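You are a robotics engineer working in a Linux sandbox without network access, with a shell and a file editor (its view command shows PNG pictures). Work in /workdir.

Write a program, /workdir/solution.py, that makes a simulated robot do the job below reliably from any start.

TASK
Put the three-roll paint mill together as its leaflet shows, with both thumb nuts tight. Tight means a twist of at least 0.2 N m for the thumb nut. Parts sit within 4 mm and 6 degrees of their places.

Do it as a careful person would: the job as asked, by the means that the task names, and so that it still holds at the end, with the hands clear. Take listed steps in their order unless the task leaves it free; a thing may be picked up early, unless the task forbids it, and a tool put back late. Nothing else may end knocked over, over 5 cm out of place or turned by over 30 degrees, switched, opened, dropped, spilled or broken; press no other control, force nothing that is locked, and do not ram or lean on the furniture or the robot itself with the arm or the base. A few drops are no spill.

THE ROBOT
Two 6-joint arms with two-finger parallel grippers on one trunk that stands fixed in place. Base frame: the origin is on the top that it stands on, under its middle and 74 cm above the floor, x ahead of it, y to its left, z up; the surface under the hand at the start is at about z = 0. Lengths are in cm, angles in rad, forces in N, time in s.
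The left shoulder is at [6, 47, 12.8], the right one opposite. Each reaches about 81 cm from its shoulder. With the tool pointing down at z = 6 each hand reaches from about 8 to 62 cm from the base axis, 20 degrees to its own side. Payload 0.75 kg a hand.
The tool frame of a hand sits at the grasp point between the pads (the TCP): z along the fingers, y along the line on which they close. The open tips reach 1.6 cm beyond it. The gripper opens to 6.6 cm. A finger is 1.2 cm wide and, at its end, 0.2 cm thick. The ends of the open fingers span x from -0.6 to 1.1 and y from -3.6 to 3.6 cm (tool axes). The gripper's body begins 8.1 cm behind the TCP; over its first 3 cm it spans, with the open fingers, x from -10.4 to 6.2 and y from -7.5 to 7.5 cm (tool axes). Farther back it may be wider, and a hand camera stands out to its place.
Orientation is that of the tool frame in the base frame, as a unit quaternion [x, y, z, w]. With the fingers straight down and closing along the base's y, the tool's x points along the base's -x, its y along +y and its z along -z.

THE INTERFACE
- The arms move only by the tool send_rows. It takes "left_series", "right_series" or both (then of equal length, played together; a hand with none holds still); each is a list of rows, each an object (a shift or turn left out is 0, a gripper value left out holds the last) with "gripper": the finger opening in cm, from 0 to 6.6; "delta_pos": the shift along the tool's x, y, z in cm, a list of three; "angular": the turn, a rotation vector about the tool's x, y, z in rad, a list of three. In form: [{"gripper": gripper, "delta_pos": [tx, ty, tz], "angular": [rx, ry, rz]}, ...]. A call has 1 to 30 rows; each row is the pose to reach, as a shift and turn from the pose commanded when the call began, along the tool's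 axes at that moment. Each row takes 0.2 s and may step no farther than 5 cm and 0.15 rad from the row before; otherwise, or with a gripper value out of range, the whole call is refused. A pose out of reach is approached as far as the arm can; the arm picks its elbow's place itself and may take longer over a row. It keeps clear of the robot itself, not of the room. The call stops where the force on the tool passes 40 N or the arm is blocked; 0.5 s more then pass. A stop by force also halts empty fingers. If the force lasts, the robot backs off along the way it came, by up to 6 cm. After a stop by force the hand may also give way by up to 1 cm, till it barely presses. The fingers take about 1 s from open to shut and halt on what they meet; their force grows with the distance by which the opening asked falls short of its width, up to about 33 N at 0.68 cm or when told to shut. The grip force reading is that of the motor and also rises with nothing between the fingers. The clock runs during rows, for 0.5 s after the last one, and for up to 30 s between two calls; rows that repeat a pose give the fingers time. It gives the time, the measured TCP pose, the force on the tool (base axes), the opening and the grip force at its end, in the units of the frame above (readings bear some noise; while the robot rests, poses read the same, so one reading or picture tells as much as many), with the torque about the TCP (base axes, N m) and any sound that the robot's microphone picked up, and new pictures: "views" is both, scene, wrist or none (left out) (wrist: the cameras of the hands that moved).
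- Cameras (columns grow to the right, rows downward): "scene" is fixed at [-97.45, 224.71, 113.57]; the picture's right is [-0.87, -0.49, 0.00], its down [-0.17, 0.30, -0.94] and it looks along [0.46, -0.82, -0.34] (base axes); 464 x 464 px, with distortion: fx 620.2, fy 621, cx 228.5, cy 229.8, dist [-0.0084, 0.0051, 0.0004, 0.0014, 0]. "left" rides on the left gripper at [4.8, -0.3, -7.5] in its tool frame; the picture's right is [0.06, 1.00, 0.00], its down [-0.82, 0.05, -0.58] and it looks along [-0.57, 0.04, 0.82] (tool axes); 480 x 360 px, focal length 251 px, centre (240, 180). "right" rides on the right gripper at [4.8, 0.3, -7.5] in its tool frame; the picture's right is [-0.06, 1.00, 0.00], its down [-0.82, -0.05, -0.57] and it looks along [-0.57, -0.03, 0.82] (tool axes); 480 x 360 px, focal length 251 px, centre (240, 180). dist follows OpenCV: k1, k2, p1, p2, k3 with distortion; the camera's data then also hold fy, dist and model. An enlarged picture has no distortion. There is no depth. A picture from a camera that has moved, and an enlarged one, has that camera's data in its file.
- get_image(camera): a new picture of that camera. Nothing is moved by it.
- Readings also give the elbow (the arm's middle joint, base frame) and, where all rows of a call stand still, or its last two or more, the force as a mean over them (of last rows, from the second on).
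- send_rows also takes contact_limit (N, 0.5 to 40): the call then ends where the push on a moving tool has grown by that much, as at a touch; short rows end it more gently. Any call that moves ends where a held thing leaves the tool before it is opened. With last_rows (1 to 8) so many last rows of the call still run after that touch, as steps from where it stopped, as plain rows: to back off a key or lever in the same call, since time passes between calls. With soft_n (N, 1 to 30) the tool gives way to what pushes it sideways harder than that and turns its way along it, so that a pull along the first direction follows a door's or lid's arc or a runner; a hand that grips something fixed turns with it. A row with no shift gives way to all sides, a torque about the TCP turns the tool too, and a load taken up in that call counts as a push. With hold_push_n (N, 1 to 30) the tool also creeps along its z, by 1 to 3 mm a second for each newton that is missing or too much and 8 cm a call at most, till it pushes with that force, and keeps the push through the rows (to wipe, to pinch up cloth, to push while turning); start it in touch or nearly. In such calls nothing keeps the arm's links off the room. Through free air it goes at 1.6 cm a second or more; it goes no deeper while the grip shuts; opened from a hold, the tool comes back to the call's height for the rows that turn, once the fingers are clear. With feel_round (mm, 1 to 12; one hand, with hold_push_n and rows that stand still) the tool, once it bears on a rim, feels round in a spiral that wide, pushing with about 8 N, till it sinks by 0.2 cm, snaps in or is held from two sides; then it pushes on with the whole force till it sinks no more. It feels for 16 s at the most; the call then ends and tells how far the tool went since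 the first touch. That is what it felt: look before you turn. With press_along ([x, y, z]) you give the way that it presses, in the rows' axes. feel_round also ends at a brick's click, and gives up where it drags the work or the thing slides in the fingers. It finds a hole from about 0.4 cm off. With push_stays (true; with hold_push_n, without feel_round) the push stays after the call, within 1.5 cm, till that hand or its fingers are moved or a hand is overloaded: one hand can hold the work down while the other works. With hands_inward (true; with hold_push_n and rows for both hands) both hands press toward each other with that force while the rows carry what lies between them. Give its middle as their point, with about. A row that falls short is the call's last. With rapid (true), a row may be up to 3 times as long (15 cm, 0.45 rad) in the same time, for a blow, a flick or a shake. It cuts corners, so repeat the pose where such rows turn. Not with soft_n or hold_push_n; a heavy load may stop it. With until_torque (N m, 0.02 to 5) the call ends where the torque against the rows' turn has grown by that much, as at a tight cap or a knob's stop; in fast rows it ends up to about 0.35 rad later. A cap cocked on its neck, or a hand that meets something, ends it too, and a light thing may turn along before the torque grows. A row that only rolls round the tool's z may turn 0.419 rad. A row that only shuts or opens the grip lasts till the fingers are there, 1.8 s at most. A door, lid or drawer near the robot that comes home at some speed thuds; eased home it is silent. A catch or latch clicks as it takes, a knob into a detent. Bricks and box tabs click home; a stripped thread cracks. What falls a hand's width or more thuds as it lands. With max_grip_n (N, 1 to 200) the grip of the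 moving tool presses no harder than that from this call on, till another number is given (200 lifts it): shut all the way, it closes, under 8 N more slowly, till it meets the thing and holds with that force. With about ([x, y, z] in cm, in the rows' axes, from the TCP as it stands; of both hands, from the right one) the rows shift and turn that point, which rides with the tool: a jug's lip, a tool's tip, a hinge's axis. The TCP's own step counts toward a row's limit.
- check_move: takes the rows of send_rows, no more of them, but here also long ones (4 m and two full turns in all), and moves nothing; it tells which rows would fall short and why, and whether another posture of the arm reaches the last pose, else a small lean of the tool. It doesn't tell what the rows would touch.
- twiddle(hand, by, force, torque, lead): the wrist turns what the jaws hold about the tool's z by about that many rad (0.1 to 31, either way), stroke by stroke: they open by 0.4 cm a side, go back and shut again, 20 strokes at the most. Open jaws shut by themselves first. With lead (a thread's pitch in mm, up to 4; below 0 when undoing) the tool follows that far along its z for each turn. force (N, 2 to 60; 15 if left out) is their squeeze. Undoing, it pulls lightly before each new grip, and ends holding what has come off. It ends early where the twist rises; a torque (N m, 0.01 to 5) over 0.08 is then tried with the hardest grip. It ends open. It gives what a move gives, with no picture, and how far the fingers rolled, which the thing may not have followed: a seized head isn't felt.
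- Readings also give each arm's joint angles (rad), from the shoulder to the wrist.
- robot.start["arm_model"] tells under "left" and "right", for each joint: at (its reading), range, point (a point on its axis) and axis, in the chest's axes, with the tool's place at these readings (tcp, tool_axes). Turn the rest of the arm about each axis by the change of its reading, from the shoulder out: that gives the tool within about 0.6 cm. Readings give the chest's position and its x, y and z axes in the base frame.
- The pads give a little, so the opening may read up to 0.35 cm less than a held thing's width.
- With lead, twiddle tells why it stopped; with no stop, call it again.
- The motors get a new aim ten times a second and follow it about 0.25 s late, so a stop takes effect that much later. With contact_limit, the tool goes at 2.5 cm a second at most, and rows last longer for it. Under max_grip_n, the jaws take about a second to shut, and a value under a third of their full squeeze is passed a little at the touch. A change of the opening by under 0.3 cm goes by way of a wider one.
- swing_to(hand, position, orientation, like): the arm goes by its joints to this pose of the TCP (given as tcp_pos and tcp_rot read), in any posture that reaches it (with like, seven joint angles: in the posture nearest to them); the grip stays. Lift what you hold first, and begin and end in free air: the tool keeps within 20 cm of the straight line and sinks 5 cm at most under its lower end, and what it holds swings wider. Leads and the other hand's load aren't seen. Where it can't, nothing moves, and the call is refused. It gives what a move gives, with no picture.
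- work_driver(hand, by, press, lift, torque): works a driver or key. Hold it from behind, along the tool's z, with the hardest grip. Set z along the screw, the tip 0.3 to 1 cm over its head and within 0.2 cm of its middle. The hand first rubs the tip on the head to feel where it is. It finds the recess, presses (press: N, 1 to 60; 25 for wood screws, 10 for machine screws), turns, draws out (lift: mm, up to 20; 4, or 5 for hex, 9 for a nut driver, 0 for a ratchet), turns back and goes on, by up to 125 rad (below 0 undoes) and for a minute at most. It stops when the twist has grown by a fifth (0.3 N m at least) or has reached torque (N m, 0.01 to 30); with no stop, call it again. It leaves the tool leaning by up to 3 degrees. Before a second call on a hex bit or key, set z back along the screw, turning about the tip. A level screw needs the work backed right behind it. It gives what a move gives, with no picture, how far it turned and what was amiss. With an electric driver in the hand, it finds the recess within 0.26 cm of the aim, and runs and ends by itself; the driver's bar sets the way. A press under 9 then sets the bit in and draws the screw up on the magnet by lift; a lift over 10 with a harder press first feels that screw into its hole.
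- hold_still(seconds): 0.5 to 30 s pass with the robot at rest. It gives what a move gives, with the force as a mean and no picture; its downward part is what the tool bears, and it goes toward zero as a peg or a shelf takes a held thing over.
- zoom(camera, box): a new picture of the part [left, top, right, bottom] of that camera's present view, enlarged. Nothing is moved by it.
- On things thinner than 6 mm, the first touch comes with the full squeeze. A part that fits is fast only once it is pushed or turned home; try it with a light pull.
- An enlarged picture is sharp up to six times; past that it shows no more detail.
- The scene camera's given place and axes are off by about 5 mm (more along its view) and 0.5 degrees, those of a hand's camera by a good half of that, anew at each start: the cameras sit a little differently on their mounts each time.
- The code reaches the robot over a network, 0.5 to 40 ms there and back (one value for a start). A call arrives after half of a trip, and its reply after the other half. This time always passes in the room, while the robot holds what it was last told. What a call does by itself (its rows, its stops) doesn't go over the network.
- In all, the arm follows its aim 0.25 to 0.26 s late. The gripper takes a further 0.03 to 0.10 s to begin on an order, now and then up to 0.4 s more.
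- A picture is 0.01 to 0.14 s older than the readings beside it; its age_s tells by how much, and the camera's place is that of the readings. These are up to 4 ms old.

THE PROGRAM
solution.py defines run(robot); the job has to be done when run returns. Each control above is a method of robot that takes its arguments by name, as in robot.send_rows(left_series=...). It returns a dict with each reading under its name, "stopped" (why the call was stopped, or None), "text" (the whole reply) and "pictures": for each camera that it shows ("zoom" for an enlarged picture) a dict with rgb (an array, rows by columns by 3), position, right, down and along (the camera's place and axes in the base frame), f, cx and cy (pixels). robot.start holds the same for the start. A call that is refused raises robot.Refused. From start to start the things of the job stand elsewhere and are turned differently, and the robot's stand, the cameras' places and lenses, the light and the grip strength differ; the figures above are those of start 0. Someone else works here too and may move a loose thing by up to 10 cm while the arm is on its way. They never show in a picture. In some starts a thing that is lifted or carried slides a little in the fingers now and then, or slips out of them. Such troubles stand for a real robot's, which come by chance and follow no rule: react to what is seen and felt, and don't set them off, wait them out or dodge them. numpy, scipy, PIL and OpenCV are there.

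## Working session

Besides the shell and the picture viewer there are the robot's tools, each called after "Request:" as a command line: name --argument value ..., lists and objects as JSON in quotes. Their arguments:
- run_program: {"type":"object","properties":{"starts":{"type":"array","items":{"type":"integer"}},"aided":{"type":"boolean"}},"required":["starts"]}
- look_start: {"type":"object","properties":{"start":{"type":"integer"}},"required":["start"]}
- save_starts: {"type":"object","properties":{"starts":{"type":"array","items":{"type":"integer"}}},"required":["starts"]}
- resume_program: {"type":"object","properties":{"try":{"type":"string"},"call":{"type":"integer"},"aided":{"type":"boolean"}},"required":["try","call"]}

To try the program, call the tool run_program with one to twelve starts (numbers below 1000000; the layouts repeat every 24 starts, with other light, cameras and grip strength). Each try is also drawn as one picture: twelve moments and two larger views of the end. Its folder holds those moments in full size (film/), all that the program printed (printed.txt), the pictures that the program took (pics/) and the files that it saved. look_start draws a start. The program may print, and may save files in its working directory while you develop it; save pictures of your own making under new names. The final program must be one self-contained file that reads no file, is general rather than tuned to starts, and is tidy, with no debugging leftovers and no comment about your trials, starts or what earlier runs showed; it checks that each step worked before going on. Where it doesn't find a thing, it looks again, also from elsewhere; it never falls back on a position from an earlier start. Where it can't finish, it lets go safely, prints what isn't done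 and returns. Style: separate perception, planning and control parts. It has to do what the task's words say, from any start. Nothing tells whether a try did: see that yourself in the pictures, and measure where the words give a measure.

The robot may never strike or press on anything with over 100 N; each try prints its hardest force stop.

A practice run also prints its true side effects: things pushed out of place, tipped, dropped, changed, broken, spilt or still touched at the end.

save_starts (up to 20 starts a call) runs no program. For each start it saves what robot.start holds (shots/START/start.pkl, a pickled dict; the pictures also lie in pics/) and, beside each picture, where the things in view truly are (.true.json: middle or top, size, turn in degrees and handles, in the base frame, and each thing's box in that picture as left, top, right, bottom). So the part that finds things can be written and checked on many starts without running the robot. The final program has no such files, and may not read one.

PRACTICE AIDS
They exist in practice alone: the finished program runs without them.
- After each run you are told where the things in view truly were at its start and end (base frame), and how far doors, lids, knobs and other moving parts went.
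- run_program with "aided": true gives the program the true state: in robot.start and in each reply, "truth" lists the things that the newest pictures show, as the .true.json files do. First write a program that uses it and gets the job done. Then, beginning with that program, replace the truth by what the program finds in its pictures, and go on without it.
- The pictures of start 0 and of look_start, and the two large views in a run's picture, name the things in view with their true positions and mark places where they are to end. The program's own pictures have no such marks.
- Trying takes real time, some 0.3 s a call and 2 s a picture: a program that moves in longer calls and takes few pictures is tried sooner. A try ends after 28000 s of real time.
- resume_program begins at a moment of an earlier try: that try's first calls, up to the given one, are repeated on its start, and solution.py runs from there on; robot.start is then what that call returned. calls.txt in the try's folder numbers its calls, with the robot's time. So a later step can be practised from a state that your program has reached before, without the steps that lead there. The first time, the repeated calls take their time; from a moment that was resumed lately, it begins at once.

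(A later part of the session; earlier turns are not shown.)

Request:
run_program --starts '[17,18,19,27]' --aided true

```text
start 17: the program ran to its end; ended at 1260 s after 760 calls; force stops 0; side effects: none; picture: runs/045_start17/film.png
truly, at the start (base frame, cm): two-gear roll middle [42.3, 9.6, 2.3], turned 168.0 degrees; brass-gear roll middle [20.6, 14.8, 2.3], turned -103.0 degrees; black-gear roll middle [51.1, 21.8, 2.0], turned -148.0 degrees; bearing comb middle [15.1, -15.0, 1.9], turned -147.0 degrees; bearing comb middle [54.2, -34.6, 1.9], turned 27.0 degrees; steel hopper middle [42.2, -25.4, 2.0], turned 119.0 degrees; steel apron chute middle [49.7, -48.2, 0.9], turned -18.0 degrees; roll mill crank middle [33.4, -34.0, 5.1], turned 90.0 degrees; thumb nut middle [32.6, -45.7, 0.8], turned -82.0 degrees; thumb nut middle [19.9, -30.2, 0.8], turned 19.0 degrees; steel barrel middle [33.4, 40.5, 3.1], turned -90.0 degrees; leaflet middle [59.8, 53.0, 13.3], turned -90.0 degrees; piston middle [32.4, 32.5, 4.1], turned -90.0 degrees; brass screw cap middle [24.4, 41.0, 0.8], turned 90.0 degrees; palm knob middle [23.9, 34.0, 1.2], turned 90.0 degrees; tube socket middle [40.9, 72.0, 2.1], turned -90.0 degrees
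truly, at the end (base frame, cm): two-gear roll middle [33.4, -4.0, 7.3], turned -90.0 degrees; brass-gear roll middle [37.5, -4.5, 7.3], turned -90.0 degrees; black-gear roll middle [29.3, -3.5, 7.3], turned -90.0 degrees; bearing comb middle [33.4, 1.7, 9.8], turned -91.0 degrees; bearing comb middle [33.3, -9.5, 9.8], turned -90.0 degrees; steel hopper middle [35.6, -3.9, 11.5], turned -90.0 degrees; steel apron chute middle [23.4, -4.0, 4.9], turned -90.0 degrees; roll mill crank middle [41.4, -15.3, 5.1], turned 82.0 degrees; thumb nut middle [31.3, -9.6, 11.3], turned -138.0 degrees; thumb nut middle [31.3, 1.6, 11.3], turned -161.0 degrees; steel barrel middle [33.4, 40.5, 3.1], turned -90.0 degrees; brass screw cap middle [24.4, 41.0, 0.8], turned 90.0 degrees; piston middle [32.4, 32.5, 4.1], turned -90.0 degrees; palm knob middle [23.9, 34.0, 1.2], turned 90.0 degrees; leaflet middle [59.8, 53.0, 13.3], turned -90.0 degrees
760 The mill is put together and both nuts are tight.
760 cpu 68

start 18: the program ran to its end; ended at 1440 s after 871 calls; force stops 0; side effects: none; picture: runs/045_start18/film.png
truly, at the start (base frame, cm): two-gear roll middle [48.4, -6.0, 2.3], turned -78.0 degrees; brass-gear roll middle [19.2, -6.1, 2.3], turned 93.0 degrees; black-gear roll middle [44.3, 6.3, 2.0], turned 174.0 degrees; bearing comb middle [28.5, -24.1, 1.9], turned 137.0 degrees; bearing comb middle [32.6, -44.4, 1.9], turned -76.0 degrees; steel hopper middle [42.2, -22.5, 2.0], turned -155.0 degrees; steel apron chute middle [55.0, -44.5, 0.9], turned 77.0 degrees; roll mill crank middle [33.4, -34.0, 5.1], turned 90.0 degrees; thumb nut middle [45.8, -40.5, 0.8], turned -16.0 degrees; thumb nut middle [19.5, -39.6, 0.8], turned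 -92.0 degrees; steel barrel middle [33.4, 40.5, 3.1], turned -90.0 degrees; leaflet middle [59.8, 53.0, 13.3], turned -90.0 degrees; piston middle [32.4, 32.5, 4.1], turned -90.0 degrees; palm knob middle [23.9, 34.0, 1.2], turned 90.0 degrees; tube socket middle [40.9, 72.0, 2.1], turned -90.0 degrees; yoke middle [33.4, 72.8, 1.6], turned -90.0 degrees
truly, at the end (base frame, cm): two-gear roll middle [33.4, -4.1, 7.3], turned -90.0 degrees; brass-gear roll middle [37.5, -4.7, 7.3], turned -90.0 degrees; black-gear roll middle [29.3, -3.5, 7.3], turned -90.0 degrees; bearing comb middle [33.4, 1.5, 9.8], turned -90.0 degrees; bearing comb middle [33.4, -9.7, 9.8], turned -90.0 degrees; steel hopper middle [35.5, -4.0, 11.5], turned -90.0 degrees; steel apron chute middle [23.4, -3.9, 4.9], turned -90.0 degrees; roll mill crank middle [41.4, -15.3, 5.1], turned 101.0 degrees; thumb nut middle [31.3, -9.6, 11.3], turned -81.0 degrees; thumb nut middle [31.3, 1.6, 11.3], turned -3.0 degrees; steel barrel middle [33.4, 40.5, 3.1], turned -90.0 degrees; piston middle [32.4, 32.5, 4.1], turned -90.0 degrees; palm knob middle [23.9, 34.0, 1.2], turned 90.0 degrees; leaflet middle [59.8, 53.0, 13.3], turned -90.0 degrees
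701 Trouble: the hopper does not show where it was
871 The mill is put together and both nuts are tight.
871 cpu 75

start 19: the program ran to its end; ended at 1281 s after 764 calls; force stops 0; side effects: none; picture: runs/045_start19/film.png
truly, at the start (base frame, cm): two-gear roll middle [12.6, 15.6, 2.3], turned -136.0 degrees; brass-gear roll middle [27.7, 17.0, 3.4], turned -90.0 degrees; black-gear roll middle [42.2, 26.9, 2.0], turned -129.0 degrees; bearing comb middle [48.1, 6.4, 1.9], turned -7.0 degrees; bearing comb middle [21.5, -16.4, 1.9], turned -149.0 degrees; steel hopper middle [42.9, -24.8, 2.0], turned -77.0 degrees; steel apron chute middle [38.7, -49.1, 0.9], turned -8.0 degrees; roll mill crank middle [33.4, -34.0, 5.1], turned 90.0 degrees; thumb nut middle [36.2, -38.2, 0.8], turned 10.0 degrees; thumb nut middle [49.8, -25.1, 0.8], turned -99.0 degrees; steel barrel middle [33.4, 40.5, 3.1], turned -90.0 degrees; leaflet middle [59.8, 53.0, 13.3], turned -90.0 degrees; piston middle [32.4, 32.5, 4.1], turned -90.0 degrees; brass screw cap middle [24.4, 41.0, 0.8], turned 90.0 degrees; palm knob middle [23.9, 34.0, 1.2], turned 90.0 degrees; tube socket middle [40.9, 72.0, 2.1], turned -90.0 degrees
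truly, at the end (base frame, cm): two-gear roll middle [33.5, -4.2, 7.3], turned -90.0 degrees; brass-gear roll middle [37.5, -4.6, 7.3], turned -90.0 degrees; black-gear roll middle [29.3, -3.6, 7.3], turned -90.0 degrees; bearing comb middle [33.4, 1.6, 9.8], turned -90.0 degrees; bearing comb middle [33.4, -9.6, 9.8], turned -90.0 degrees; steel hopper middle [35.7, -4.0, 11.5], turned 90.0 degrees; steel apron chute middle [23.4, -4.1, 4.9], turned -90.0 degrees; roll mill crank middle [41.4, -15.3, 5.1], turned 79.0 degrees; thumb nut middle [31.3, -9.6, 11.3], turned 74.0 degrees; thumb nut middle [31.3, 1.6, 11.3], turned 36.0 degrees; steel barrel middle [33.4, 40.5, 3.1], turned -90.0 degrees; brass screw cap middle [24.4, 41.0, 0.8], turned 90.0 degrees; piston middle [32.4, 32.5, 4.1], turned -90.0 degrees; palm knob middle [23.9, 34.0, 1.2], turned 90.0 degrees; leaflet middle [59.8, 53.0, 13.3], turned -90.0 degrees; yoke middle [33.4, 72.8, 1.6], turned -90.0 degrees
764 The mill is put together and both nuts are tight.
764 cpu 68

start 27: the program ran to its end; ended at 324 s after 117 calls; force stops 0; side effects: none; picture: runs/045_start27/film.png
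truly, at the start (base frame, cm): two-gear roll middle [34.9, 17.5, 3.4], turned -90.0 degrees; brass-gear roll middle [19.6, 8.4, 2.3], turned 63.0 degrees; black-gear roll middle [32.9, -5.2, 3.2], turned 166.0 degrees; bearing comb middle [35.6, -20.7, 1.9], turned 9.0 degrees; bearing comb middle [15.9, -27.7, 1.9], turned 70.0 degrees; steel hopper middle [49.0, -26.3, 2.0], turned 120.0 degrees; steel apron chute middle [48.2, -45.5, 0.9], turned -119.0 degrees; roll mill crank middle [33.4, -34.0, 5.1], turned 90.0 degrees; thumb nut middle [17.6, -7.4, 0.8], turned 0.0 degrees; steel barrel middle [33.4, 40.5, 3.1], turned -90.0 degrees; leaflet middle [59.7, 53.0, 13.3], turned -90.0 degrees; piston middle [32.4, 32.5, 4.1], turned -90.0 degrees; brass screw cap middle [24.4, 41.0, 0.8], turned 90.0 degrees; tube socket middle [40.9, 72.0, 2.1], turned -90.0 degrees; brass nozzle middle [23.9, 69.2, 2.9], turned -90.0 degrees; yoke middle [33.4, 72.8, 1.6], turned -90.0 degrees
truly, at the end (base frame, cm): two-gear roll middle [34.9, 17.5, 3.4], turned -90.0 degrees; brass-gear roll middle [19.6, 8.4, 2.3], turned 63.0 degrees; black-gear roll middle [32.9, -5.2, 3.2], turned 166.0 degrees; bearing comb middle [35.6, -20.7, 1.9], turned 9.0 degrees; bearing comb middle [15.9, -27.7, 1.9], turned 70.0 degrees; steel hopper middle [49.0, -26.3, 2.0], turned 120.0 degrees; steel apron chute middle [48.2, -45.5, 0.9], turned -119.0 degrees; roll mill crank middle [33.4, -34.0, 5.1], turned 90.0 degrees; thumb nut middle [17.6, -7.4, 0.8], turned 0.0 degrees; thumb nut middle [21.9, -40.8, 0.8], turned 137.0 degrees; steel barrel middle [33.4, 40.5, 3.1], turned -90.0 degrees; brass screw cap middle [24.4, 41.0, 0.8], turned 90.0 degrees; piston middle [32.4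, 32.5, 4.1], turned -90.0 degrees; leaflet middle [59.7, 53.0, 13.3], turned -90.0 degrees; brass nozzle middle [23.9, 69.2, 2.9], turned -90.0 degrees; tube socket middle [40.9, 72.0, 2.1], turned -90.0 degrees
73 Trouble: no hand can get at the black-gear roll
81 Trouble: no hand can get at the black-gear roll
89 Trouble: no hand can get at the black-gear roll
97 Trouble: no hand can get at the black-gear roll
105 Trouble: no hand can get at the black-gear roll
113 Trouble: no hand can get at the black-gear roll
113 Giving up: a step has failed 6 times
117 Not done: two-gear roll, brass-gear roll, black-gear roll, bearing comb, bearing comb, thumb nut, thumb nut, hopper, apron chute, crank
117 cpu 149
```

```bash
cd /workdir && cat src/c_parts.py && cat src/c_models.py
```

```text
DOWN = np.diag([-1.0, 1.0, -1.0])


SLIDES, LIFTS, MOUNTS = range(3)


class Grip:
    """A way to hold a part.

    tool    the tool's pose in the part's axes
    width   what the fingers hold between them
    use     whether it only slides the part, also lifts it, or also mounts it
    spare   how much wider the fingers may be open
    droop   how far the part's far end may sink
    """

    def __init__(self, tool, width, cost=0.0, use=MOUNTS, spare=2.0, droop=0.0):
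        self.tool, self.width, self.cost, self.use, self.spare, self.droop = tool, width, cost, use, spare, droop


def pinch(point, closing, approach, depth, width, lean=0.0, cost=0.0, **more):
    """A grip in which the fingertips reach `depth` past a point, and lean about the line on which they close."""
    axes = np.column_stack([np.cross(closing, approach), closing, approach]) @ rot(Y * lean)
    return Grip(pose(point, axes) @ pose((-FINGER_MIDDLE, 0, depth - FINGERTIP)), width, cost + abs(lean), **more)


class Kind:
    """A kind of part.

    seats     its places in the mill, in the order of the leaflet
    turns     the turns that leave it as it is
    grips     the ways to hold it
    way_in    from where it is pushed to its seat, in the mill's axes
    fall      how far above its seat it may be let go
    detour    the shifts from its seat by which it comes there, if not from straight above
    rests     lists of the turns in which it can lie on the bench, by rank: it can be mounted from
              those of the first list, and be turned from each rank to the one before
    """

    def __init__(self, name, shape, seats, turns, grips, way_in, fall=0.0, detour=(), rests=([pose()],)):
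        self.name, self.shape, self.seats, self.turns, self.grips = name, shape, seats, turns, list(grips)
        self.way_in, self.fall, self.detour, self.rests = np.array(way_in, float), fall, detour, rests
        self.points = shape.wire(0.8)
        self.matters = 1 - np.abs(unit(rotvec(turns[1][:3, :3]))) if len(turns) > 2 else np.ones(3)

    def rank(self, place):
        """The rank of the rest that a pose is nearest to."""
        return np.argmax([max((rest @ turn)[2, :3] @ place[2, :3] for rest in rests for turn in self.turns)
                          for rests in self.rests])

    def rest_for(self, grip, rank):
        """The rest of a rank in which the tool is most upright with this grip."""
        return min((rest @ turn for rest in self.rests[rank] for turn in self.turns),
                   key=lambda rest: slant(rest @ grip.tool))


def slant(tool):
    """How far the tool's axis is from pointing straight down."""
    return np.arccos(np.clip(-tool[2, 2], -1, 1))


def turns_about(axis, degrees):
    return [pose(rotation=rot(axis * angle * DEG)) for angle in degrees]


SIDES, LEANS = (-1, 1), np.array([0, -15, 15, -30, 30]) * DEG


def roll_grips(left_gear, right_gear, balance):
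    """A roll is held round its body.  Where the fingers can't get round that, it is lifted by the
    faces of a gear, or slid by a spindle."""
    for turn, side in itertools.product(turns_about(Y, (0, -15, 15, -30, 30)), SIDES):
        across, down, cost = turn[:3, 0] * side, -turn[:3, 2], 1.5 * abs(turn[0, 2])
        for lean in (0, -15, 15, -28, 28, -38, 38):
            yield pinch(Y * balance, across, down, 0.7, 4.0, lean * DEG, cost)
        for end, gear in zip(SIDES, (right_gear, left_gear)):
            for lean in LEANS[:3]:
                yield pinch(Y * end * 2.8, across, down, 0.7, 4.0, lean, cost + 1.0, use=LIFTS)
            for aside in (0, -1.2, 1.2) if gear else ():
                yield pinch(apply(turn, (aside, end * 7.135, 0)), Y * side, down, 0.4 if aside else -0.7, 0.79, 0.0,
                            cost + 1.5, use=LIFTS if aside or gear[0] > 2 else SLIDES, spare=1.0, droop=2.0)
            for lean in (15, 30):
                yield pinch(Y * end * (7.135 if gear else 5.95), across, down, 0.5, 2 * gear[0] if gear else 1.2,
                            -lean * side * end * DEG, cost, use=SLIDES)


def comb_grips():
    """Across its bar.  On its side it is held from bar to block, or turned up by its middle block."""
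    for side, lean in itertools.product(SIDES, LEANS):
        for x in (2.1, -2.05):
            yield pinch((x, 0, 2.25), Y * side, -Z, 0.38, 1.6, lean, 0.5 * (side * x < 0) + 0.6 * (x > 0))
        for x in (-4.1, 0, 4.1):
            yield pinch((x, 0, 2.25), Y * side, -Z, 0.8, 1.6, lean, 0.2 * abs(x), use=LIFTS)
        for flank in SIDES:
            yield pinch((0, 0, 1.3), Z * side, -Y * flank, 0.3, 2.6, lean, use=LIFTS)
    for flank in SIDES:
        for side, angle, y in ((flank, 62, 0.4), (-flank, 54, 0.38)):
            yield pinch((0, flank * y, 0.6), X * side, -rot(-X * flank * angle * DEG)[:, 2], 0, 1.11, use=LIFTS, spare=1.4)


def nut_grips():
    for turn, side, (lean, depth) in itertools.product(
            turns_about(Z, range(0, 360, 30)), SIDES,
            ((0, 0.7), (20, 0.6), (40, 0.5), (52, 0.45), (90, 0.5), (133, 0.05), (142, 0.05), (180, 0.25))):
        if lean % 180 or side > 0:
            yield pinch((0, 0, 1.0), turn[:3, 1], -turn[:3, :3] @ rot(Y * side * lean * DEG)[:, 2], depth, NUT_WIDTH,
                        use=LIFTS if lean else MOUNTS)


def hopper_grips():
    """Across its top, or else by one wall.  It is turned by an end wall."""
    for side, lean in itertools.product(SIDES, LEANS):
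        yield pinch((0, side * 1.5, 3.9), X * side, -Z, 0.8, 4.6, lean)
        for wall in SIDES:
            along, _, up = rot(Y * wall * 0.2).T
            yield pinch((0, wall * 4.23, 3.5), Y * side, -Z, 0.5, 0.24, lean, 1.0)
            yield pinch((wall * 2.08, 0, 3.5), along * side, -up, 0.5, 0.23, lean, 1.0, use=LIFTS, spare=1.4)
            yield pinch((wall * 1.9, 0, 2.0), up * side, -along * wall, 0.7, 4.08, lean, use=LIFTS)
    for side, wall, flank in itertools.product(SIDES, SIDES, SIDES):
        for x, z, angle in ((0.9, 3.6, 40), (0.45, 0.2, 136), (0, 0.3, 180)):
            yield pinch((-flank * x, wall * 4.23, z), Y * side, -rot(Y * flank * angle * DEG)[:, 2], 0.4, 0.24, 0.0, 1.0,
                        use=LIFTS, spare=1.4)


def chute_grips():
    for side, lean, wall, x in itertools.product(SIDES, LEANS, SIDES, (-3.8, -6, -1.2)):
        yield pinch((x, wall * 4.36, 0.7), Y * side, -Z, 0.5, 0.28, lean, 0.2 * abs(x + 3.8), use=MOUNTS if x == -3.8 else LIFTS)


def crank_grips():
    """Across its hub.  On its side it is turned on to the hub's inner face by its handle."""
    for side in SIDES:
        for lean in LEANS[:3]:
            yield pinch((0, -1.0, 0), X * side, -Z, 0.6, 2.2, lean, 0.5 * (side < 0))
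        for angle in (40, 48, 90):
            yield pinch((0, -1.25, 0), X * side, -rot(X * angle * DEG)[:, 2], 0.55, 2.2, 0.0, 0.8,
                        use=MOUNTS if angle < 90 else LIFTS)
        for flank, angle in itertools.product(SIDES, (38, 52, 90)):
            yield pinch((0, -2.0, -4.43), Z * side, rot(Z * flank * angle * DEG)[:, 1], 0.25, 1.54, use=LIFTS, spare=1.4)


def roll_kind(name, left_gear, right_gear, slot, balance):
    return Kind(name, roll_shape(left_gear, right_gear), [pose((slot * PITCH, 0, ROLL_HEIGHT))],
                turns_about(Y, (0, -15, 15, -30, 30)), roll_grips(left_gear, right_gear, balance), (0, 0, 6.2), 1.9)


TWO_GEAR_ROLL = roll_kind("two-gear roll", (2.72, BLACK), (1.46, BRASS), 0, 0.4)
BRASS_GEAR_ROLL = roll_kind("brass-gear roll", None, (2.72, BRASS), 1, -0.7)
BLACK_GEAR_ROLL = roll_kind("black-gear roll", (1.46, BLACK), None, -1, 0.3)
COMB = Kind("bearing comb", comb_shape(), [pose((0, y, COMB_TOP - 2.6)) for y in (COMB_Y, -COMB_Y)], [pose()],
            comb_grips(), (0, 0, 2.6), 0.5, rests=([pose()], turns_about(X, (90, -90))))
NUT = Kind("thumb nut", nut_shape(), [pose((STUD_X, y, COMB_TOP)) for y in (COMB_Y, -COMB_Y)],
           turns_about(Z, range(0, 360, 30)), nut_grips(), (0, 0, 2.5),
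           rests=[turns_about(Y, [angle]) for angle in (0, 90, 180)])
HOPPER = Kind("hopper", hopper_shape(), [pose((PIN_X, 0, COMB_TOP - 1.14))], turns_about(Z, (0, 180)),
              hopper_grips(), (0, 0, 2.0), rests=[turns_about(Y, [angle]) for angle in (0, 78.5, 180)])
CHUTE = Kind("apron chute", chute_shape(), [pose(CHUTE_PIN, rot(-Y * CHUTE_SLOPE))], [pose()], chute_grips(), (0, 0, 3.3))
CRANK = Kind("crank", crank_shape(), [pose(DRIVE)], [pose()], crank_grips(), (0, -2.9, 0),
             detour=[(0, 5, 10), (0, -4.4, 10), (0, -4.4, 0)], rests=(turns_about(X, [-87]), turns_about(Y, (86, -86))))
ROLLS = [TWO_GEAR_ROLL, BRASS_GEAR_ROLL, BLACK_GEAR_ROLL]
LEAFLET_ORDER = [*ROLLS, COMB, NUT, HOPPER, CHUTE, CRANK]

# What else the arms must keep off: the robot's own mast and arm bases, and the walls of the room's
# corner, which are given in the mill's axes.
TRUNK = Shape([Cylinder(2, 0, 8.5, 4.7, BLACK),
               Polyhedron([(x + dx, y, z) for x, z in ((0, 8), (-16, 60)) for dx in (-2.5, 2.5) for y in (-2.5, 2.5)],
                          BLACK)])
ARM_BASE = Shape([Cylinder(2, -12.8, -11.8, 10.5, BLACK), Cylinder(2, -11.8, 4, 6.8, BLACK),
                  box((-19, 0), (-5.5, 5.5), (-12.8, -4.5), BLACK)])
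WALLS = Shape([box((-200, 200), (-100, -60.5), (0, 200), TABLE), box((43, 100), (-200, 200), (0, 200), TABLE)])

# The leaflet leans back from its foot, which runs along y, and stands on a flap.
BOARD = Shape([prism(1, -21, 21, [(0, 0), (13.3, 26.5), (13.6, 26.5), (0.3, 0)], PAPER)])
LEAFLET = Shape([prism(1, -21, 21, [(0, 0), (13.3, 26.5), (19.3, 0)], PAPER)])
CRANK_ON_POST = Shape(CRANK.shape.solids + POST.solids)
# The mill's own axes: the origin is on the bench under the middle slot, x runs from the front
# (chute) to the rear (drive shaft), y to the side away from the crank, z up.
PITCH, SLOT, CHEEK_IN, CHEEK_OUT, CHEEK_TOP, ROLL_HEIGHT = 4.1, 0.645, 4.85, 6.41, 9.62, 7.16
STUD_X, PIN_X, COMB_Y, COMB_TOP = -2.05, 2.265, 5.63, 10.38
DRIVE = np.array([8.0, -8.87, 7.19])
NUT_WIDTH = 2.56
CHUTE_PIN, CHUTE_SLOPE = np.array([-7.035, 0, 5.87]), 29 * DEG


def frame_shape():
    solids = [box((-11.55, 9.86), (-8.49, 8.49), (0, 1), BLUE),
              box((-10.67, -10.24), (-3.1, 3.1), (1, 3.3), BLUE, 0.5),
              Cylinder(1, -3.1, 3.1, 0.22, BLUE, (-10.455, 0, 3.35), 0.5),
              Cylinder(1, -CHEEK_IN, CHEEK_IN, 0.69, STEEL, DRIVE),
              Cylinder(1, -CHEEK_OUT, -6.76, 0.69, STEEL, DRIVE, 0),
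              Cylinder(1, -6.76, -7.66, 1.27, BRASS, DRIVE, 0.2),
              Cylinder(1, -7.66, DRIVE[1], 0.89, STEEL, DRIVE),
              box(DRIVE[0] + np.array([-0.48, 0.48]), (DRIVE[1], -11.06), DRIVE[2] + np.array([-0.48, 0.48]), STEEL, 0.3)]
    stations = [-8.51, -7.48, -6.59, -5.81] + [x + side for x in (-PITCH, 0, PITCH) for side in (-SLOT, SLOT)]
    stations += [5.77, 9.42]
    heights = [7.08, 5.47, 7.08] + [CHEEK_TOP, 6.56] * 3 + [CHEEK_TOP, 8.52]
    for side in (-1, 1):
        solids += [box(xs, (side * CHEEK_IN, side * CHEEK_OUT), (1, top), BLUE)
                   for xs, top in zip(itertools.pairwise(stations), heights)]
        solids += [Cylinder(2, CHEEK_TOP, 11.17, 0.4, STEEL, (STUD_X, side * COMB_Y, 0))]
        solids += [Cylinder(2, 1, 1.45, 0.485, STEEL, (x, side * 7.55, 0), 0.3) for x in (-10.08, 8.8)]
    return Shape(solids)


def roll_shape(left_gear, right_gear):
    """A roll along y.  A gear is (radius, material) or None."""
    solids = [Cylinder(1, -4.5, 4.5, 2.0, GRANITE), Cylinder(1, -4.6, 4.6, 1.89, STEEL)]
    for side, gear in ((1, left_gear), (-1, right_gear)):
        solids.append(Cylinder(1, side * 4.6, side * (7.7 if gear else 6.6), 0.6, STEEL))
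        if gear:
            solids.append(Cylinder(1, side * 6.74, side * 7.53, *gear, trust=0.4))
    return Shape(solids)


def comb_shape():
    return Shape([box((-5.6, 5.6), (-0.8, 0.8), (1.84, 2.6), BLUE),
                  Cylinder(2, 2.6, 3.66, 0.3, STEEL, (PIN_X, 0, 0), 2.0),
                  Cylinder(2, 2.6, 2.61, 0.48, HOLE, (STUD_X, 0, 0), 2.0)]
                 + [box((x - 0.555, x + 0.555), (-0.795, 0.795), (0, 1.84), BRASS) for x in (-PITCH, 0, PITCH)])


def nut_shape():
    return Shape([Cylinder(2, 0.5, 1.5, 1.16, BRASS), Cylinder(2, 0.5, 1.33, 1.25, BRASS, trust=0.4),
                  Cylinder(2, 0, 0.5, 0.8, BRASS, trust=0.6), Cylinder(2, -0.01, 1.51, 0.425, HOLE)])


def hopper_shape():
    wall, length, low, high, top = 0.235, 4.35, 1.49, 2.3, 4.0
    solids = []
    for s in (-1, 1):
        solids += [prism(1, wall - length, length - wall,
                         [(s * low, 0), (s * (low - wall), 0), (s * high, top), (s * (high - wall), top)], SHEET),
                   prism(1, s * (length - wall), s * length, [(-low, 0), (low, 0), (-high, top), (high, top)], SHEET),
                   box((-0.89, 0.89), (s * length, s * 6.5), (1.13, 1.39), SHEET),
                   Cylinder(2, 1.39, 1.4, 0.4, HOLE, (0, s * COMB_Y, 0))]
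    return Shape(solids)


def chute_shape():
    """The origin is on the axis of the pins."""
    solids = [box((-7.0, 0.8), (-4.5, 4.5), (-0.42, -0.11), SHEET)]
    for s in (-1, 1):
        solids += [box((-7.0, 0.39), (s * 4.22, s * 4.5), (-0.11, 1.39), SHEET), Cylinder(1, s * 4.5, s * 6.6, 0.4, STEEL)]
    return Shape(solids)


def crank_shape():
    """The origin is in the hub's inner face; y points toward the mill and the arm hangs down."""
    return Shape([Cylinder(1, -2.0, 0, 1.1, BLUE), box((-0.6, 0.6), (-0.88, -0.21), (-4.97, -0.9), BLUE),
                  Cylinder(1, -4.7, -0.88, 0.68, WOOD, (0, 0, -4.43), 0.4),
                  box((-0.56, 0.56), (-2.01, 0.01), (-0.56, 0.56), HOLE, 0.5)])


def post_shape():
    """The wooden post on which the crank waits, in the crank's axes."""
    return Shape([box((-0.89, 0.89), (0.02, 1.38), (-6.48, 1.5), WOOD), box((-2, 2), (-1.2, 2), (-7.25, -6.48), WOOD),
                  box((-0.48, 0.48), (-2, 0.02), (-0.48, 0.48), STEEL, 0)])


def rack_shape():
    """The ribbed board that rolls may lie on."""
    return Shape([box((-10.4, 10.4), (-3.55, 3.55), (0, 1.4), WOOD)]
                 + [box((x - 0.3, x + 0.3), (-3.55, 3.55), (1.4, 2.05), WOOD, 0.5) for x in np.linspace(-9, 9, 6)])


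FRAME, POST, RACK = frame_shape(), post_shape(), rack_shape()

# The hand, in the tool's axes.  A finger is given by its sections: z, x from and to, and y from
# and to, measured outward from the pad.
FULL_OPENING, FINGERTIP, FINGER_MIDDLE = 6.6, 1.6, 0.4
FINGER_SECTIONS = [(FINGERTIP, 0.0, 0.98, -0.03, 0.12), (-2.0, -1.6, 1.58, 0.46, 2.07), (-3.3, -2.2, 2.3, 0.6, 2.8),
                   (-4.7, -2.8, 2.8, 0.75, 3.0), (-7.3, -2.4, 2.2, 0.9, 3.0)]
HAND_BODY = Shape([box((-2.4, 3.3), (-7.6, 7.6), (-10, -7.2), BLACK), box((3.3, 6.2), (-1.3, 1.3), (-9.6, -7.3), BLACK),
                   box((-10.5, -3), (-2.8, 2.8), (-14.2, -9.2), BLACK), box((-3.2, 3), (-3, 3), (-20, -10), BLACK),
                   box((-11.8, -11.7), (-2.4, 2.4), (-12.6, -10.3), BLACK)])


@functools.lru_cache(None)
def finger_shape(opening):
    solids = []
    for side in (-1, 1):
        rings = [[(x, side * (opening / 2 + y), z) for x in (x0, x1) for y in (y0, y1)]
                 for z, x0, x1, y0, y1 in FINGER_SECTIONS]
        solids += [Polyhedron(a + b, BLACK, trust=float(a is rings[0])) for a, b in itertools.pairwise(rings)]
    return Shape(solids)


@functools.lru_cache(None)
def hand_points(opening):
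    """Points on and between the fingers and all through the gripper's body, for collision checks.
    The fingers' shape is generous, for masking them in pictures; they are a tenth slimmer."""
    fingers = finger_shape(opening)
    fine, coarse = fingers.wire(0.45), fingers.wire(1.2)
    points = np.vstack([fine[fine[:, 2] > -2], coarse[coarse[:, 2] <= -2]])
    points[:, 1] = 0.9 * points[:, 1] + 0.05 * opening * np.sign(points[:, 1])
    gap_points = list(itertools.product([0], np.linspace(-0.3, 0.3, 3) * opening, (-3.5, -5.5)))
    return np.vstack([points, gap_points] + [solid.lattice(2.4) for solid in HAND_BODY.solids])
```

```bash
cd /workdir && cat src/fa_grasps.py && cut -c1-260 runs/045_start27/trace.txt | head -30
```

```text
# ======================================================================================
# Planning: how to take a part and where to put it
# ======================================================================================

HOVER, RETREAT, RELEASE, SKIM, EASE = 6.0, 3.5, 0.5, 0.5, 14 * DEG


def line_room(room, start, end, count=4):
    """The least room on a straight move; far below zero where it is out of reach."""
    path = [room.linkage.solve(between(start, end, share), 0.06) for share in np.linspace(0, 1, count)]
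    return -9.0 if any(joints is None for joints in path) else min(map(room, path))


class Take:
    """How an arm takes a part: the grip, the opening on the way in, and the shifts that lead out."""

    def __init__(self, arm, grip, opening, way_out, cost):
        self.arm, self.grip, self.opening, self.way_out, self.cost = arm, grip, opening, way_out, cost


class Transfer:
    """A take, and where the part goes: to a seat, short of which it is let go if the fingers have
    no room there, or else to a place on the bench."""

    def __init__(self, take, seat=None, short=0.0, place=None):
        self.take, self.seat, self.short, self.place = take, seat, short, place


def ways_out(world, thing):
    """Ways to lift a part, the simplest first.  One that lies under something is first drawn aside."""
    pegs = [world.fixtures.get(POST), world.calibration.frame() @ CRANK.seats[0]]
    if thing.kind is CRANK and any(peg is not None and gap(thing.place, peg)[0] < 2.5 for peg in pegs):
        off = thing.place[:3, :3] @ CRANK.way_in
        return [[off, off + 5 * Z]]
    sides = [length * rot(Z * (heading(thing.place) + angle))[:, 0]
             for length in (1.5, 3, 4.5) for angle in np.arange(8) * np.pi / 4]
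    return ([[height * Z] for height in (5, 8, 11, 14)]
            + [[side + 0.3 * Z, side + height * Z] for side in sides for height in (5, 13)])


def plan_way_out(world, arm, thing, grip):
    tool = thing.place @ grip.tool
    room = Room(world, arm, grip.width, apply(inv(grip.tool), thing.kind.points), [thing])
    least = min(0, line_room(room, tool, tool, 1)) - 0.15
    for clear, way in itertools.product((1.2, 0.4), ways_out(world, thing)):
        poses = [tool] + [shifted(tool, shift) for shift in way]
        if line_room(room, poses[-1], poses[-1], 1) > clear + grip.droop and all(
                line_room(room, a, b, 2 + int(gap(a, b)[0] / 0.8)) > least for a, b in itertools.pairwise(poses)):
            return way
    return None


def plan_take(world, arm, thing, grip, lifting=True):
    """How an arm can take a part with a grip, or None.  A lack of room adds to the cost."""
    tool = thing.place @ grip.tool
    shut = line_room(Room(world, arm, grip.width, without=[thing]), tool, tool, 1)
    choices = []
    for spare in (spare for spare in (2.0, 1.4, 0.9) if spare <= grip.spare and shut > -0.1):
        opening = min(FULL_OPENING, grip.width + spare)
        least = min(shut, line_room(Room(world, arm, opening, without=[thing]), tool, tool @ pose(-Z * HOVER), 6))
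        if least > -0.1:
            choices.append((2 * max(0, 0.5 - least) + 10 * max(0, 0.05 - least) + 0.3 * (2.0 - spare), opening))
        if least >= min(shut, 0.5):
            break
    way_out = choices and (plan_way_out(world, arm, thing, grip) if lifting else [SKIM * Z])
    if not way_out:
        return None
    cost, opening = min(choices)
    cost += max(0, -line_room(Room(world, arm, opening, without=[thing], berth=1.2), tool, tool @ pose(-Z * HOVER), 3))
    return Take(arm, grip, opening, way_out, cost + 0.3 * (len(way_out) - 1) + world.tried(arm, tool))


def plan_put(world, arm, thing, grip, seat):
    """How far short of a seat the part has to be let go; None if the hand can't put it there."""
    frame, kind = world.calibration.frame(), thing.kind
    tool, way = frame @ seat @ grip.tool, frame[:3, :3] @ kind.way_in
    room = Room(world, arm, grip.width + RELEASE, without=[thing])
    for short in np.arange(0, kind.fall + 0.01, 0.1):
        end = shifted(tool, short * unit(way))
        if line_room(room, end, end, 1) > -0.05:
            least = min(line_room(room, end, shifted(tool, way + 1.5 * Z), 5), line_room(room, end, end @ pose(-Z * RETREAT)))
            return short if least > -0.05 else None
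    return None


def plan_transfer(world, arms, thing, seat, limit=np.inf):
    """The cheapest way for one hand to take a part and put it in a seat, or None."""
    kind, choices = thing.kind, []
    for arm, grip in itertools.product(arms, kind.grips):
        take = thing.place @ grip.tool
        if grip.use == MOUNTS and slant(take) < 1.0 and arm.linkage.solve(take, 0.06) is not None:
            for turn in kind.turns:
                put = world.calibration.frame() @ seat @ turn @ grip.tool
                joints = arm.linkage.solve(put, 0.06)
                if joints is not None:
                    strain = 0.05 * abs(joints[5]) + 2 * max(0, 0.9 - joints[2]) + 0.5 * world.tried(arm, put)
                    choices.append((grip.cost + slant(take) + slant(put) + strain, arm, grip, seat @ turn))
    best, takes = None, {}
    for cost, arm, grip, turned in sorted(choices, key=lambda choice: choice[0]):
        if cost >= limit:
            break
        if (arm, grip) not in takes:
            takes[arm, grip] = plan_take(world, arm, thing, grip)
        take = takes[arm, grip]
        short = plan_put(world, arm, thing, grip, turned) if take and cost + take.cost < limit else None
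        if short is not None and cost + take.cost + 0.5 * short < limit:
            best, limit = Transfer(take, turned, short), cost + take.cost + 0.5 * short
    return best


def free_places(world, thing, rest, arms):
    """Poses in which a part can lie on the bench in a rest, the handiest for these arms and roomiest first."""
    frame = world.calibration.frame()
    cells = np.stack(np.meshgrid(np.arange(-4, 72), np.arange(-70, 44), [1.5], indexing="ij"), -1).reshape(76, 114, 3)
    points = cells.reshape(-1, 3)
    free = np.min([points[:, 0] - 2, world.clutter.distance(points) - 1.5]
                  + [other.distance(apply(inv(place), points), 5) for other, place in world.obstacles([thing])]
                  + [kind.shape.distance(apply(inv(frame @ kind.seats[0]), points + 2 * Z), 5) for kind in (CHUTE, CRANK)],
                  axis=0).reshape(cells.shape[:2])
    spots = cells[12:-12:2, 12:-12:2].reshape(-1, 3) * [1, 1, 0]
    stretch = np.max([np.abs(np.linalg.norm(spots - arm.linkage.shoulder * [1, 1, 0], axis=1) - 36) for arm in arms], axis=0)
    choices = []
    for turn in turns_about(Z, range(0, 360, 30)):
        lying = resting(thing.kind.shape, (turn @ rest)[:3, :3])
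        index = np.round(spots[:, None] + apply(lying, thing.kind.points) - cells[0, 0]).astype(int)
        room = free[index[..., 0], index[..., 1]].min(1)
        choices += [(max(stretch[k], 12) - 3 * min(room[k], 4), shifted(lying, spots[k])) for k in np.flatnonzero(room > 1.5)]
    return [place for _, place in sorted(choices, key=lambda choice: choice[0])]


def eased(kind, place, grip):
    """A resting pose, tipped a little if the tool is then more upright.  The part falls back by itself."""
    tool = place @ grip.tool
    tip = rot(unit(np.cross(tool[:3, 2], -Z)) * np.clip(slant(tool) - 0.65, 0, EASE))
    tipped = pose(place[:3, 3], tip @ place[:3, :3])
    return shifted(tipped, -Z * apply(tipped, kind.shape.corners)[:, 2].min())


def grips_for(kind, rank):
    """The grips with which a part can be put down in a rest of this rank."""
    return [grip for grip in kind.grips if grip.use >= LIFTS and slant(kind.rest_for(grip, rank) @ grip.tool) < 1.1]


def plan_set_down(world, arms, thing, seat, takes, rank):
    """A place on the bench to which one of these takes can bring a part, in a rest of this rank, and
    from which it can be mounted or turned further."""
    kind, before = thing.kind, thing.place
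    mounter = min(arms, key=lambda arm: np.linalg.norm(arm.linkage.shoulder - (world.calibration.frame() @ seat)[:3, 3]))
    onward_grips, choices = grips_for(kind, rank - 1) if rank else [], []
    for take in takes[:4]:
        room, count = Room(world, take.arm, take.grip.width + RELEASE, without=[thing], berth=1.5), len(choices)
        for order, place in enumerate(free_places(world, thing, kind.rest_for(take.grip, rank), {take.arm, mounter})[:1500]):
            tool = eased(kind, place, take.grip) @ take.grip.tool
            if len(choices) < count + 10 and slant(tool) < 0.9 and not world.tried(take.arm, tool) and all(
                    line_room(room, tool, shifted(tool, HOVER * way)) > 0 for way in (Z, -tool[:3, 2])):
                choices.append((take.cost + order / 200 + 0.1 * (len(choices) - count), take, place))
    try:
        for tried, (_, take, thing.place) in enumerate(sorted(choices, key=lambda choice: choice[0])[:25]):
            limit = 1.8 + 0.2 * tried
            if (any(onward.cost < limit for onward in handy_takes(world, arms, thing, onward_grips)) if rank
                    else plan_transfer(world, arms, thing, seat, limit)):
                return Transfer(take, place=eased(kind, thing.place, take.grip))
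    finally:
        thing.place = before
    return None


def handy_takes(world, arms, thing, grips, lifting=True):
    """The best few takes of a part with these grips."""
    choices = [(grip.cost + slant(thing.place @ grip.tool), arm, grip) for arm in arms for grip in grips
               if slant(thing.place @ grip.tool) < 1.0 and arm.linkage.solve(thing.place @ grip.tool, 0.06) is not None]
    takes = []
    for cost, arm, grip in sorted(choices, key=lambda choice: choice[0]):
        take = len(takes) < 8 and plan_take(world, arm, thing, grip, lifting)
        if take:
            take.cost += cost
            takes.append(take)
    takes.sort(key=lambda take: take.cost)
    return [take for take in takes if take.cost < takes[0].cost + 0.8]


def plan_relay(world, arms, thing, seat):
    """How to carry a part to a better place on the bench, turning it up if it has fallen over, or None."""
    for rank in range(thing.kind.rank(thing.place) + 1):
        takes = handy_takes(world, arms, thing, grips_for(thing.kind, rank))
        transfer = takes and plan_set_down(world, arms, thing, seat, takes, rank)
        if transfer:
            return transfer
    return None


def plan_slide(world, arms, thing):
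    """How to slide a part a little way, to where it can be lifted, or None."""
    takes, before, middle = handy_takes(world, arms, thing, thing.kind.grips, False), thing.place, pose(thing.centre)
    rooms = [Room(world, take.arm, take.opening, apply(inv(take.grip.tool), thing.kind.points), [thing]) for take in takes]
    best, limit, lifts = None, 4.0, grips_for(thing.kind, thing.kind.rank(before))
    for length, way, yaw in itertools.product((2, 3.5, 5), np.arange(8) * np.pi / 4, LEANS):
        place = shifted(middle @ pose(rotation=rot(Z * yaw)) @ inv(middle) @ before, length * rot(Z * way)[:, 0])
        for take, room in zip(takes, rooms):
            start, end = (shifted(one, 2 * SKIM * Z) @ take.grip.tool for one in (before, place))
            if line_room(room, start, end, 6) > min(0.2, line_room(room, start, start, 1) - 0.1) \
                    and line_room(room, end, end, 1) > 0.3:
                thing.place = place
                cost = min([onward.cost for onward in handy_takes(world, arms, thing, lifts)], default=np.inf)
                thing.place = before
                if cost + 0.1 * length + abs(yaw) < limit:
                    best, limit = Transfer(take, place=place), cost + 0.1 * length + abs(yaw)
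                break
        if limit < 0.1 * length + 1.5:
            break
    return best


def on_frame(world, thing):
    """Whether a loose part lies in the mill's frame, where the rolls would shut it in."""
    return (np.abs(apply(inv(world.calibration.frame()), thing.centre) - FRAME.centre)[:2] < FRAME.half[:2] - 1).all()


def plan_twist(linkage, axis, hold, roll):
    """The joints that have the tool at `hold` in these axes, turned about their z till the wrist has this roll."""
    angle = 0.0
    for _ in range(3):
        joints = linkage.solve(axis @ pose(rotation=rot(Z * angle)) @ hold, roll_free=True)
        if joints is None:
            raise Trouble("the stud is out of the arm's reach")
        angle += joints[5] - roll
    return joints
67 SURVEY 3 [('crank', [33.0, -33.0, 5.0]), ('two-g', [35.0, 18.0, 3.0]), ('brass', [19.0, 9.0, 2.0]), ('black', [33.0, -5.0, 3.0]), ('apron', [48.0, -45.0, 1.0]), ('hoppe', [49.0, -26.0, 2.0]), ('beari', [16.0, -28.0, 2.0]), ('beari', [35.0, -20.0, 2.0]), ('t
67 CHECKPOINT 0 call 67
73   refind black-gear roll True [0.19] [32.76 -4.94  3.02] y166 up [ 0. -0.  1.] moved 0.1 true [32.9, -5.2, 3.2] y166 t0
73   neighbour bearing comb False [0] [ 35.45 -20.36   1.84] y10 up [ 0. -0.  1.] moved 0.0 true [35.6, -20.7, 1.9] y9 t0
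73   neighbour thumb nut False [0] [17.3  -7.29  0.76] y-89 up [ 0. -0.  1.] moved 0.0 true [17.6, -7.4, 0.8] y0 t0
73 >>> Trouble: no hand can get at the black-gear roll
81   refind black-gear roll True [0.18] [32.74 -4.89  3.03] y166 up [ 0. -0.  1.] moved 0.1 true [32.9, -5.2, 3.2] y166 t0
81   neighbour bearing comb False [0] [ 35.45 -20.36   1.84] y10 up [ 0. -0.  1.] moved 0.0 true [35.6, -20.7, 1.9] y9 t0
81   neighbour thumb nut False [0] [17.3  -7.29  0.76] y-89 up [ 0. -0.  1.] moved 0.0 true [17.6, -7.4, 0.8] y0 t0
81 >>> Trouble: no hand can get at the black-gear roll
89   refind black-gear roll True [0.18] [32.77 -4.91  3.01] y166 up [0. 0. 1.] moved 0.0 true [32.9, -5.2, 3.2] y166 t0
89   neighbour bearing comb False [0] [ 35.45 -20.36   1.84] y10 up [ 0. -0.  1.] moved 0.0 true [35.6, -20.7, 1.9] y9 t0
89   neighbour thumb nut False [0] [17.3  -7.29  0.76] y-89 up [ 0. -0.  1.] moved 0.0 true [17.6, -7.4, 0.8] y0 t0
89 >>> Trouble: no hand can get at the black-gear roll
97   refind black-gear roll True [0.19] [32.77 -4.87  3.03] y166 up [ 0. -0.  1.] moved 0.0 true [32.9, -5.2, 3.2] y166 t0
97   neighbour bearing comb False [0] [ 35.45 -20.36   1.84] y10 up [ 0. -0.  1.] moved 0.0 true [35.6, -20.7, 1.9] y9 t0
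97   neighbour thumb nut False [0] [17.3  -7.29  0.76] y-89 up [ 0. -0.  1.] moved 0.0 true [17.6, -7.4, 0.8] y0 t0
97 >>> Trouble: no hand can get at the black-gear roll
105   refind black-gear roll True [0.18] [32.77 -4.88  3.06] y166 up [ 0. -0.  1.] moved 0.0 true [32.9, -5.2, 3.2] y166 t0
105   neighbour bearing comb False [0] [ 35.45 -20.36   1.84] y10 up [ 0. -0.  1.] moved 0.0 true [35.6, -20.7, 1.9] y9 t0
105   neighbour thumb nut False [0] [17.3  -7.29  0.76] y-89 up [ 0. -0.  1.] moved 0.0 true [17.6, -7.4, 0.8] y0 t0
105 >>> Trouble: no hand can get at the black-gear roll
113   refind black-gear roll True [0.19] [32.72 -4.85  3.  ] y166 up [-0. -0.  1.] moved 0.1 true [32.9, -5.2, 3.2] y166 t0
113   neighbour bearing comb False [0] [ 35.45 -20.36   1.84] y10 up [ 0. -0.  1.] moved 0.0 true [35.6, -20.7, 1.9] y9 t0
113   neighbour thumb nut False [0] [17.3  -7.29  0.76] y-89 up [ 0. -0.  1.] moved 0.0 true [17.6, -7.4, 0.8] y0 t0
113 >>> Trouble: no hand can get at the black-gear roll
113 >>> Giving up: a step has failed 6 times
117 >>> Not done: two-gear roll, brass-gear roll, black-gear roll, bearing comb, bearing comb, thumb nut, thumb nut, hopper, apron chute, crank
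117 >>> cpu 149
```

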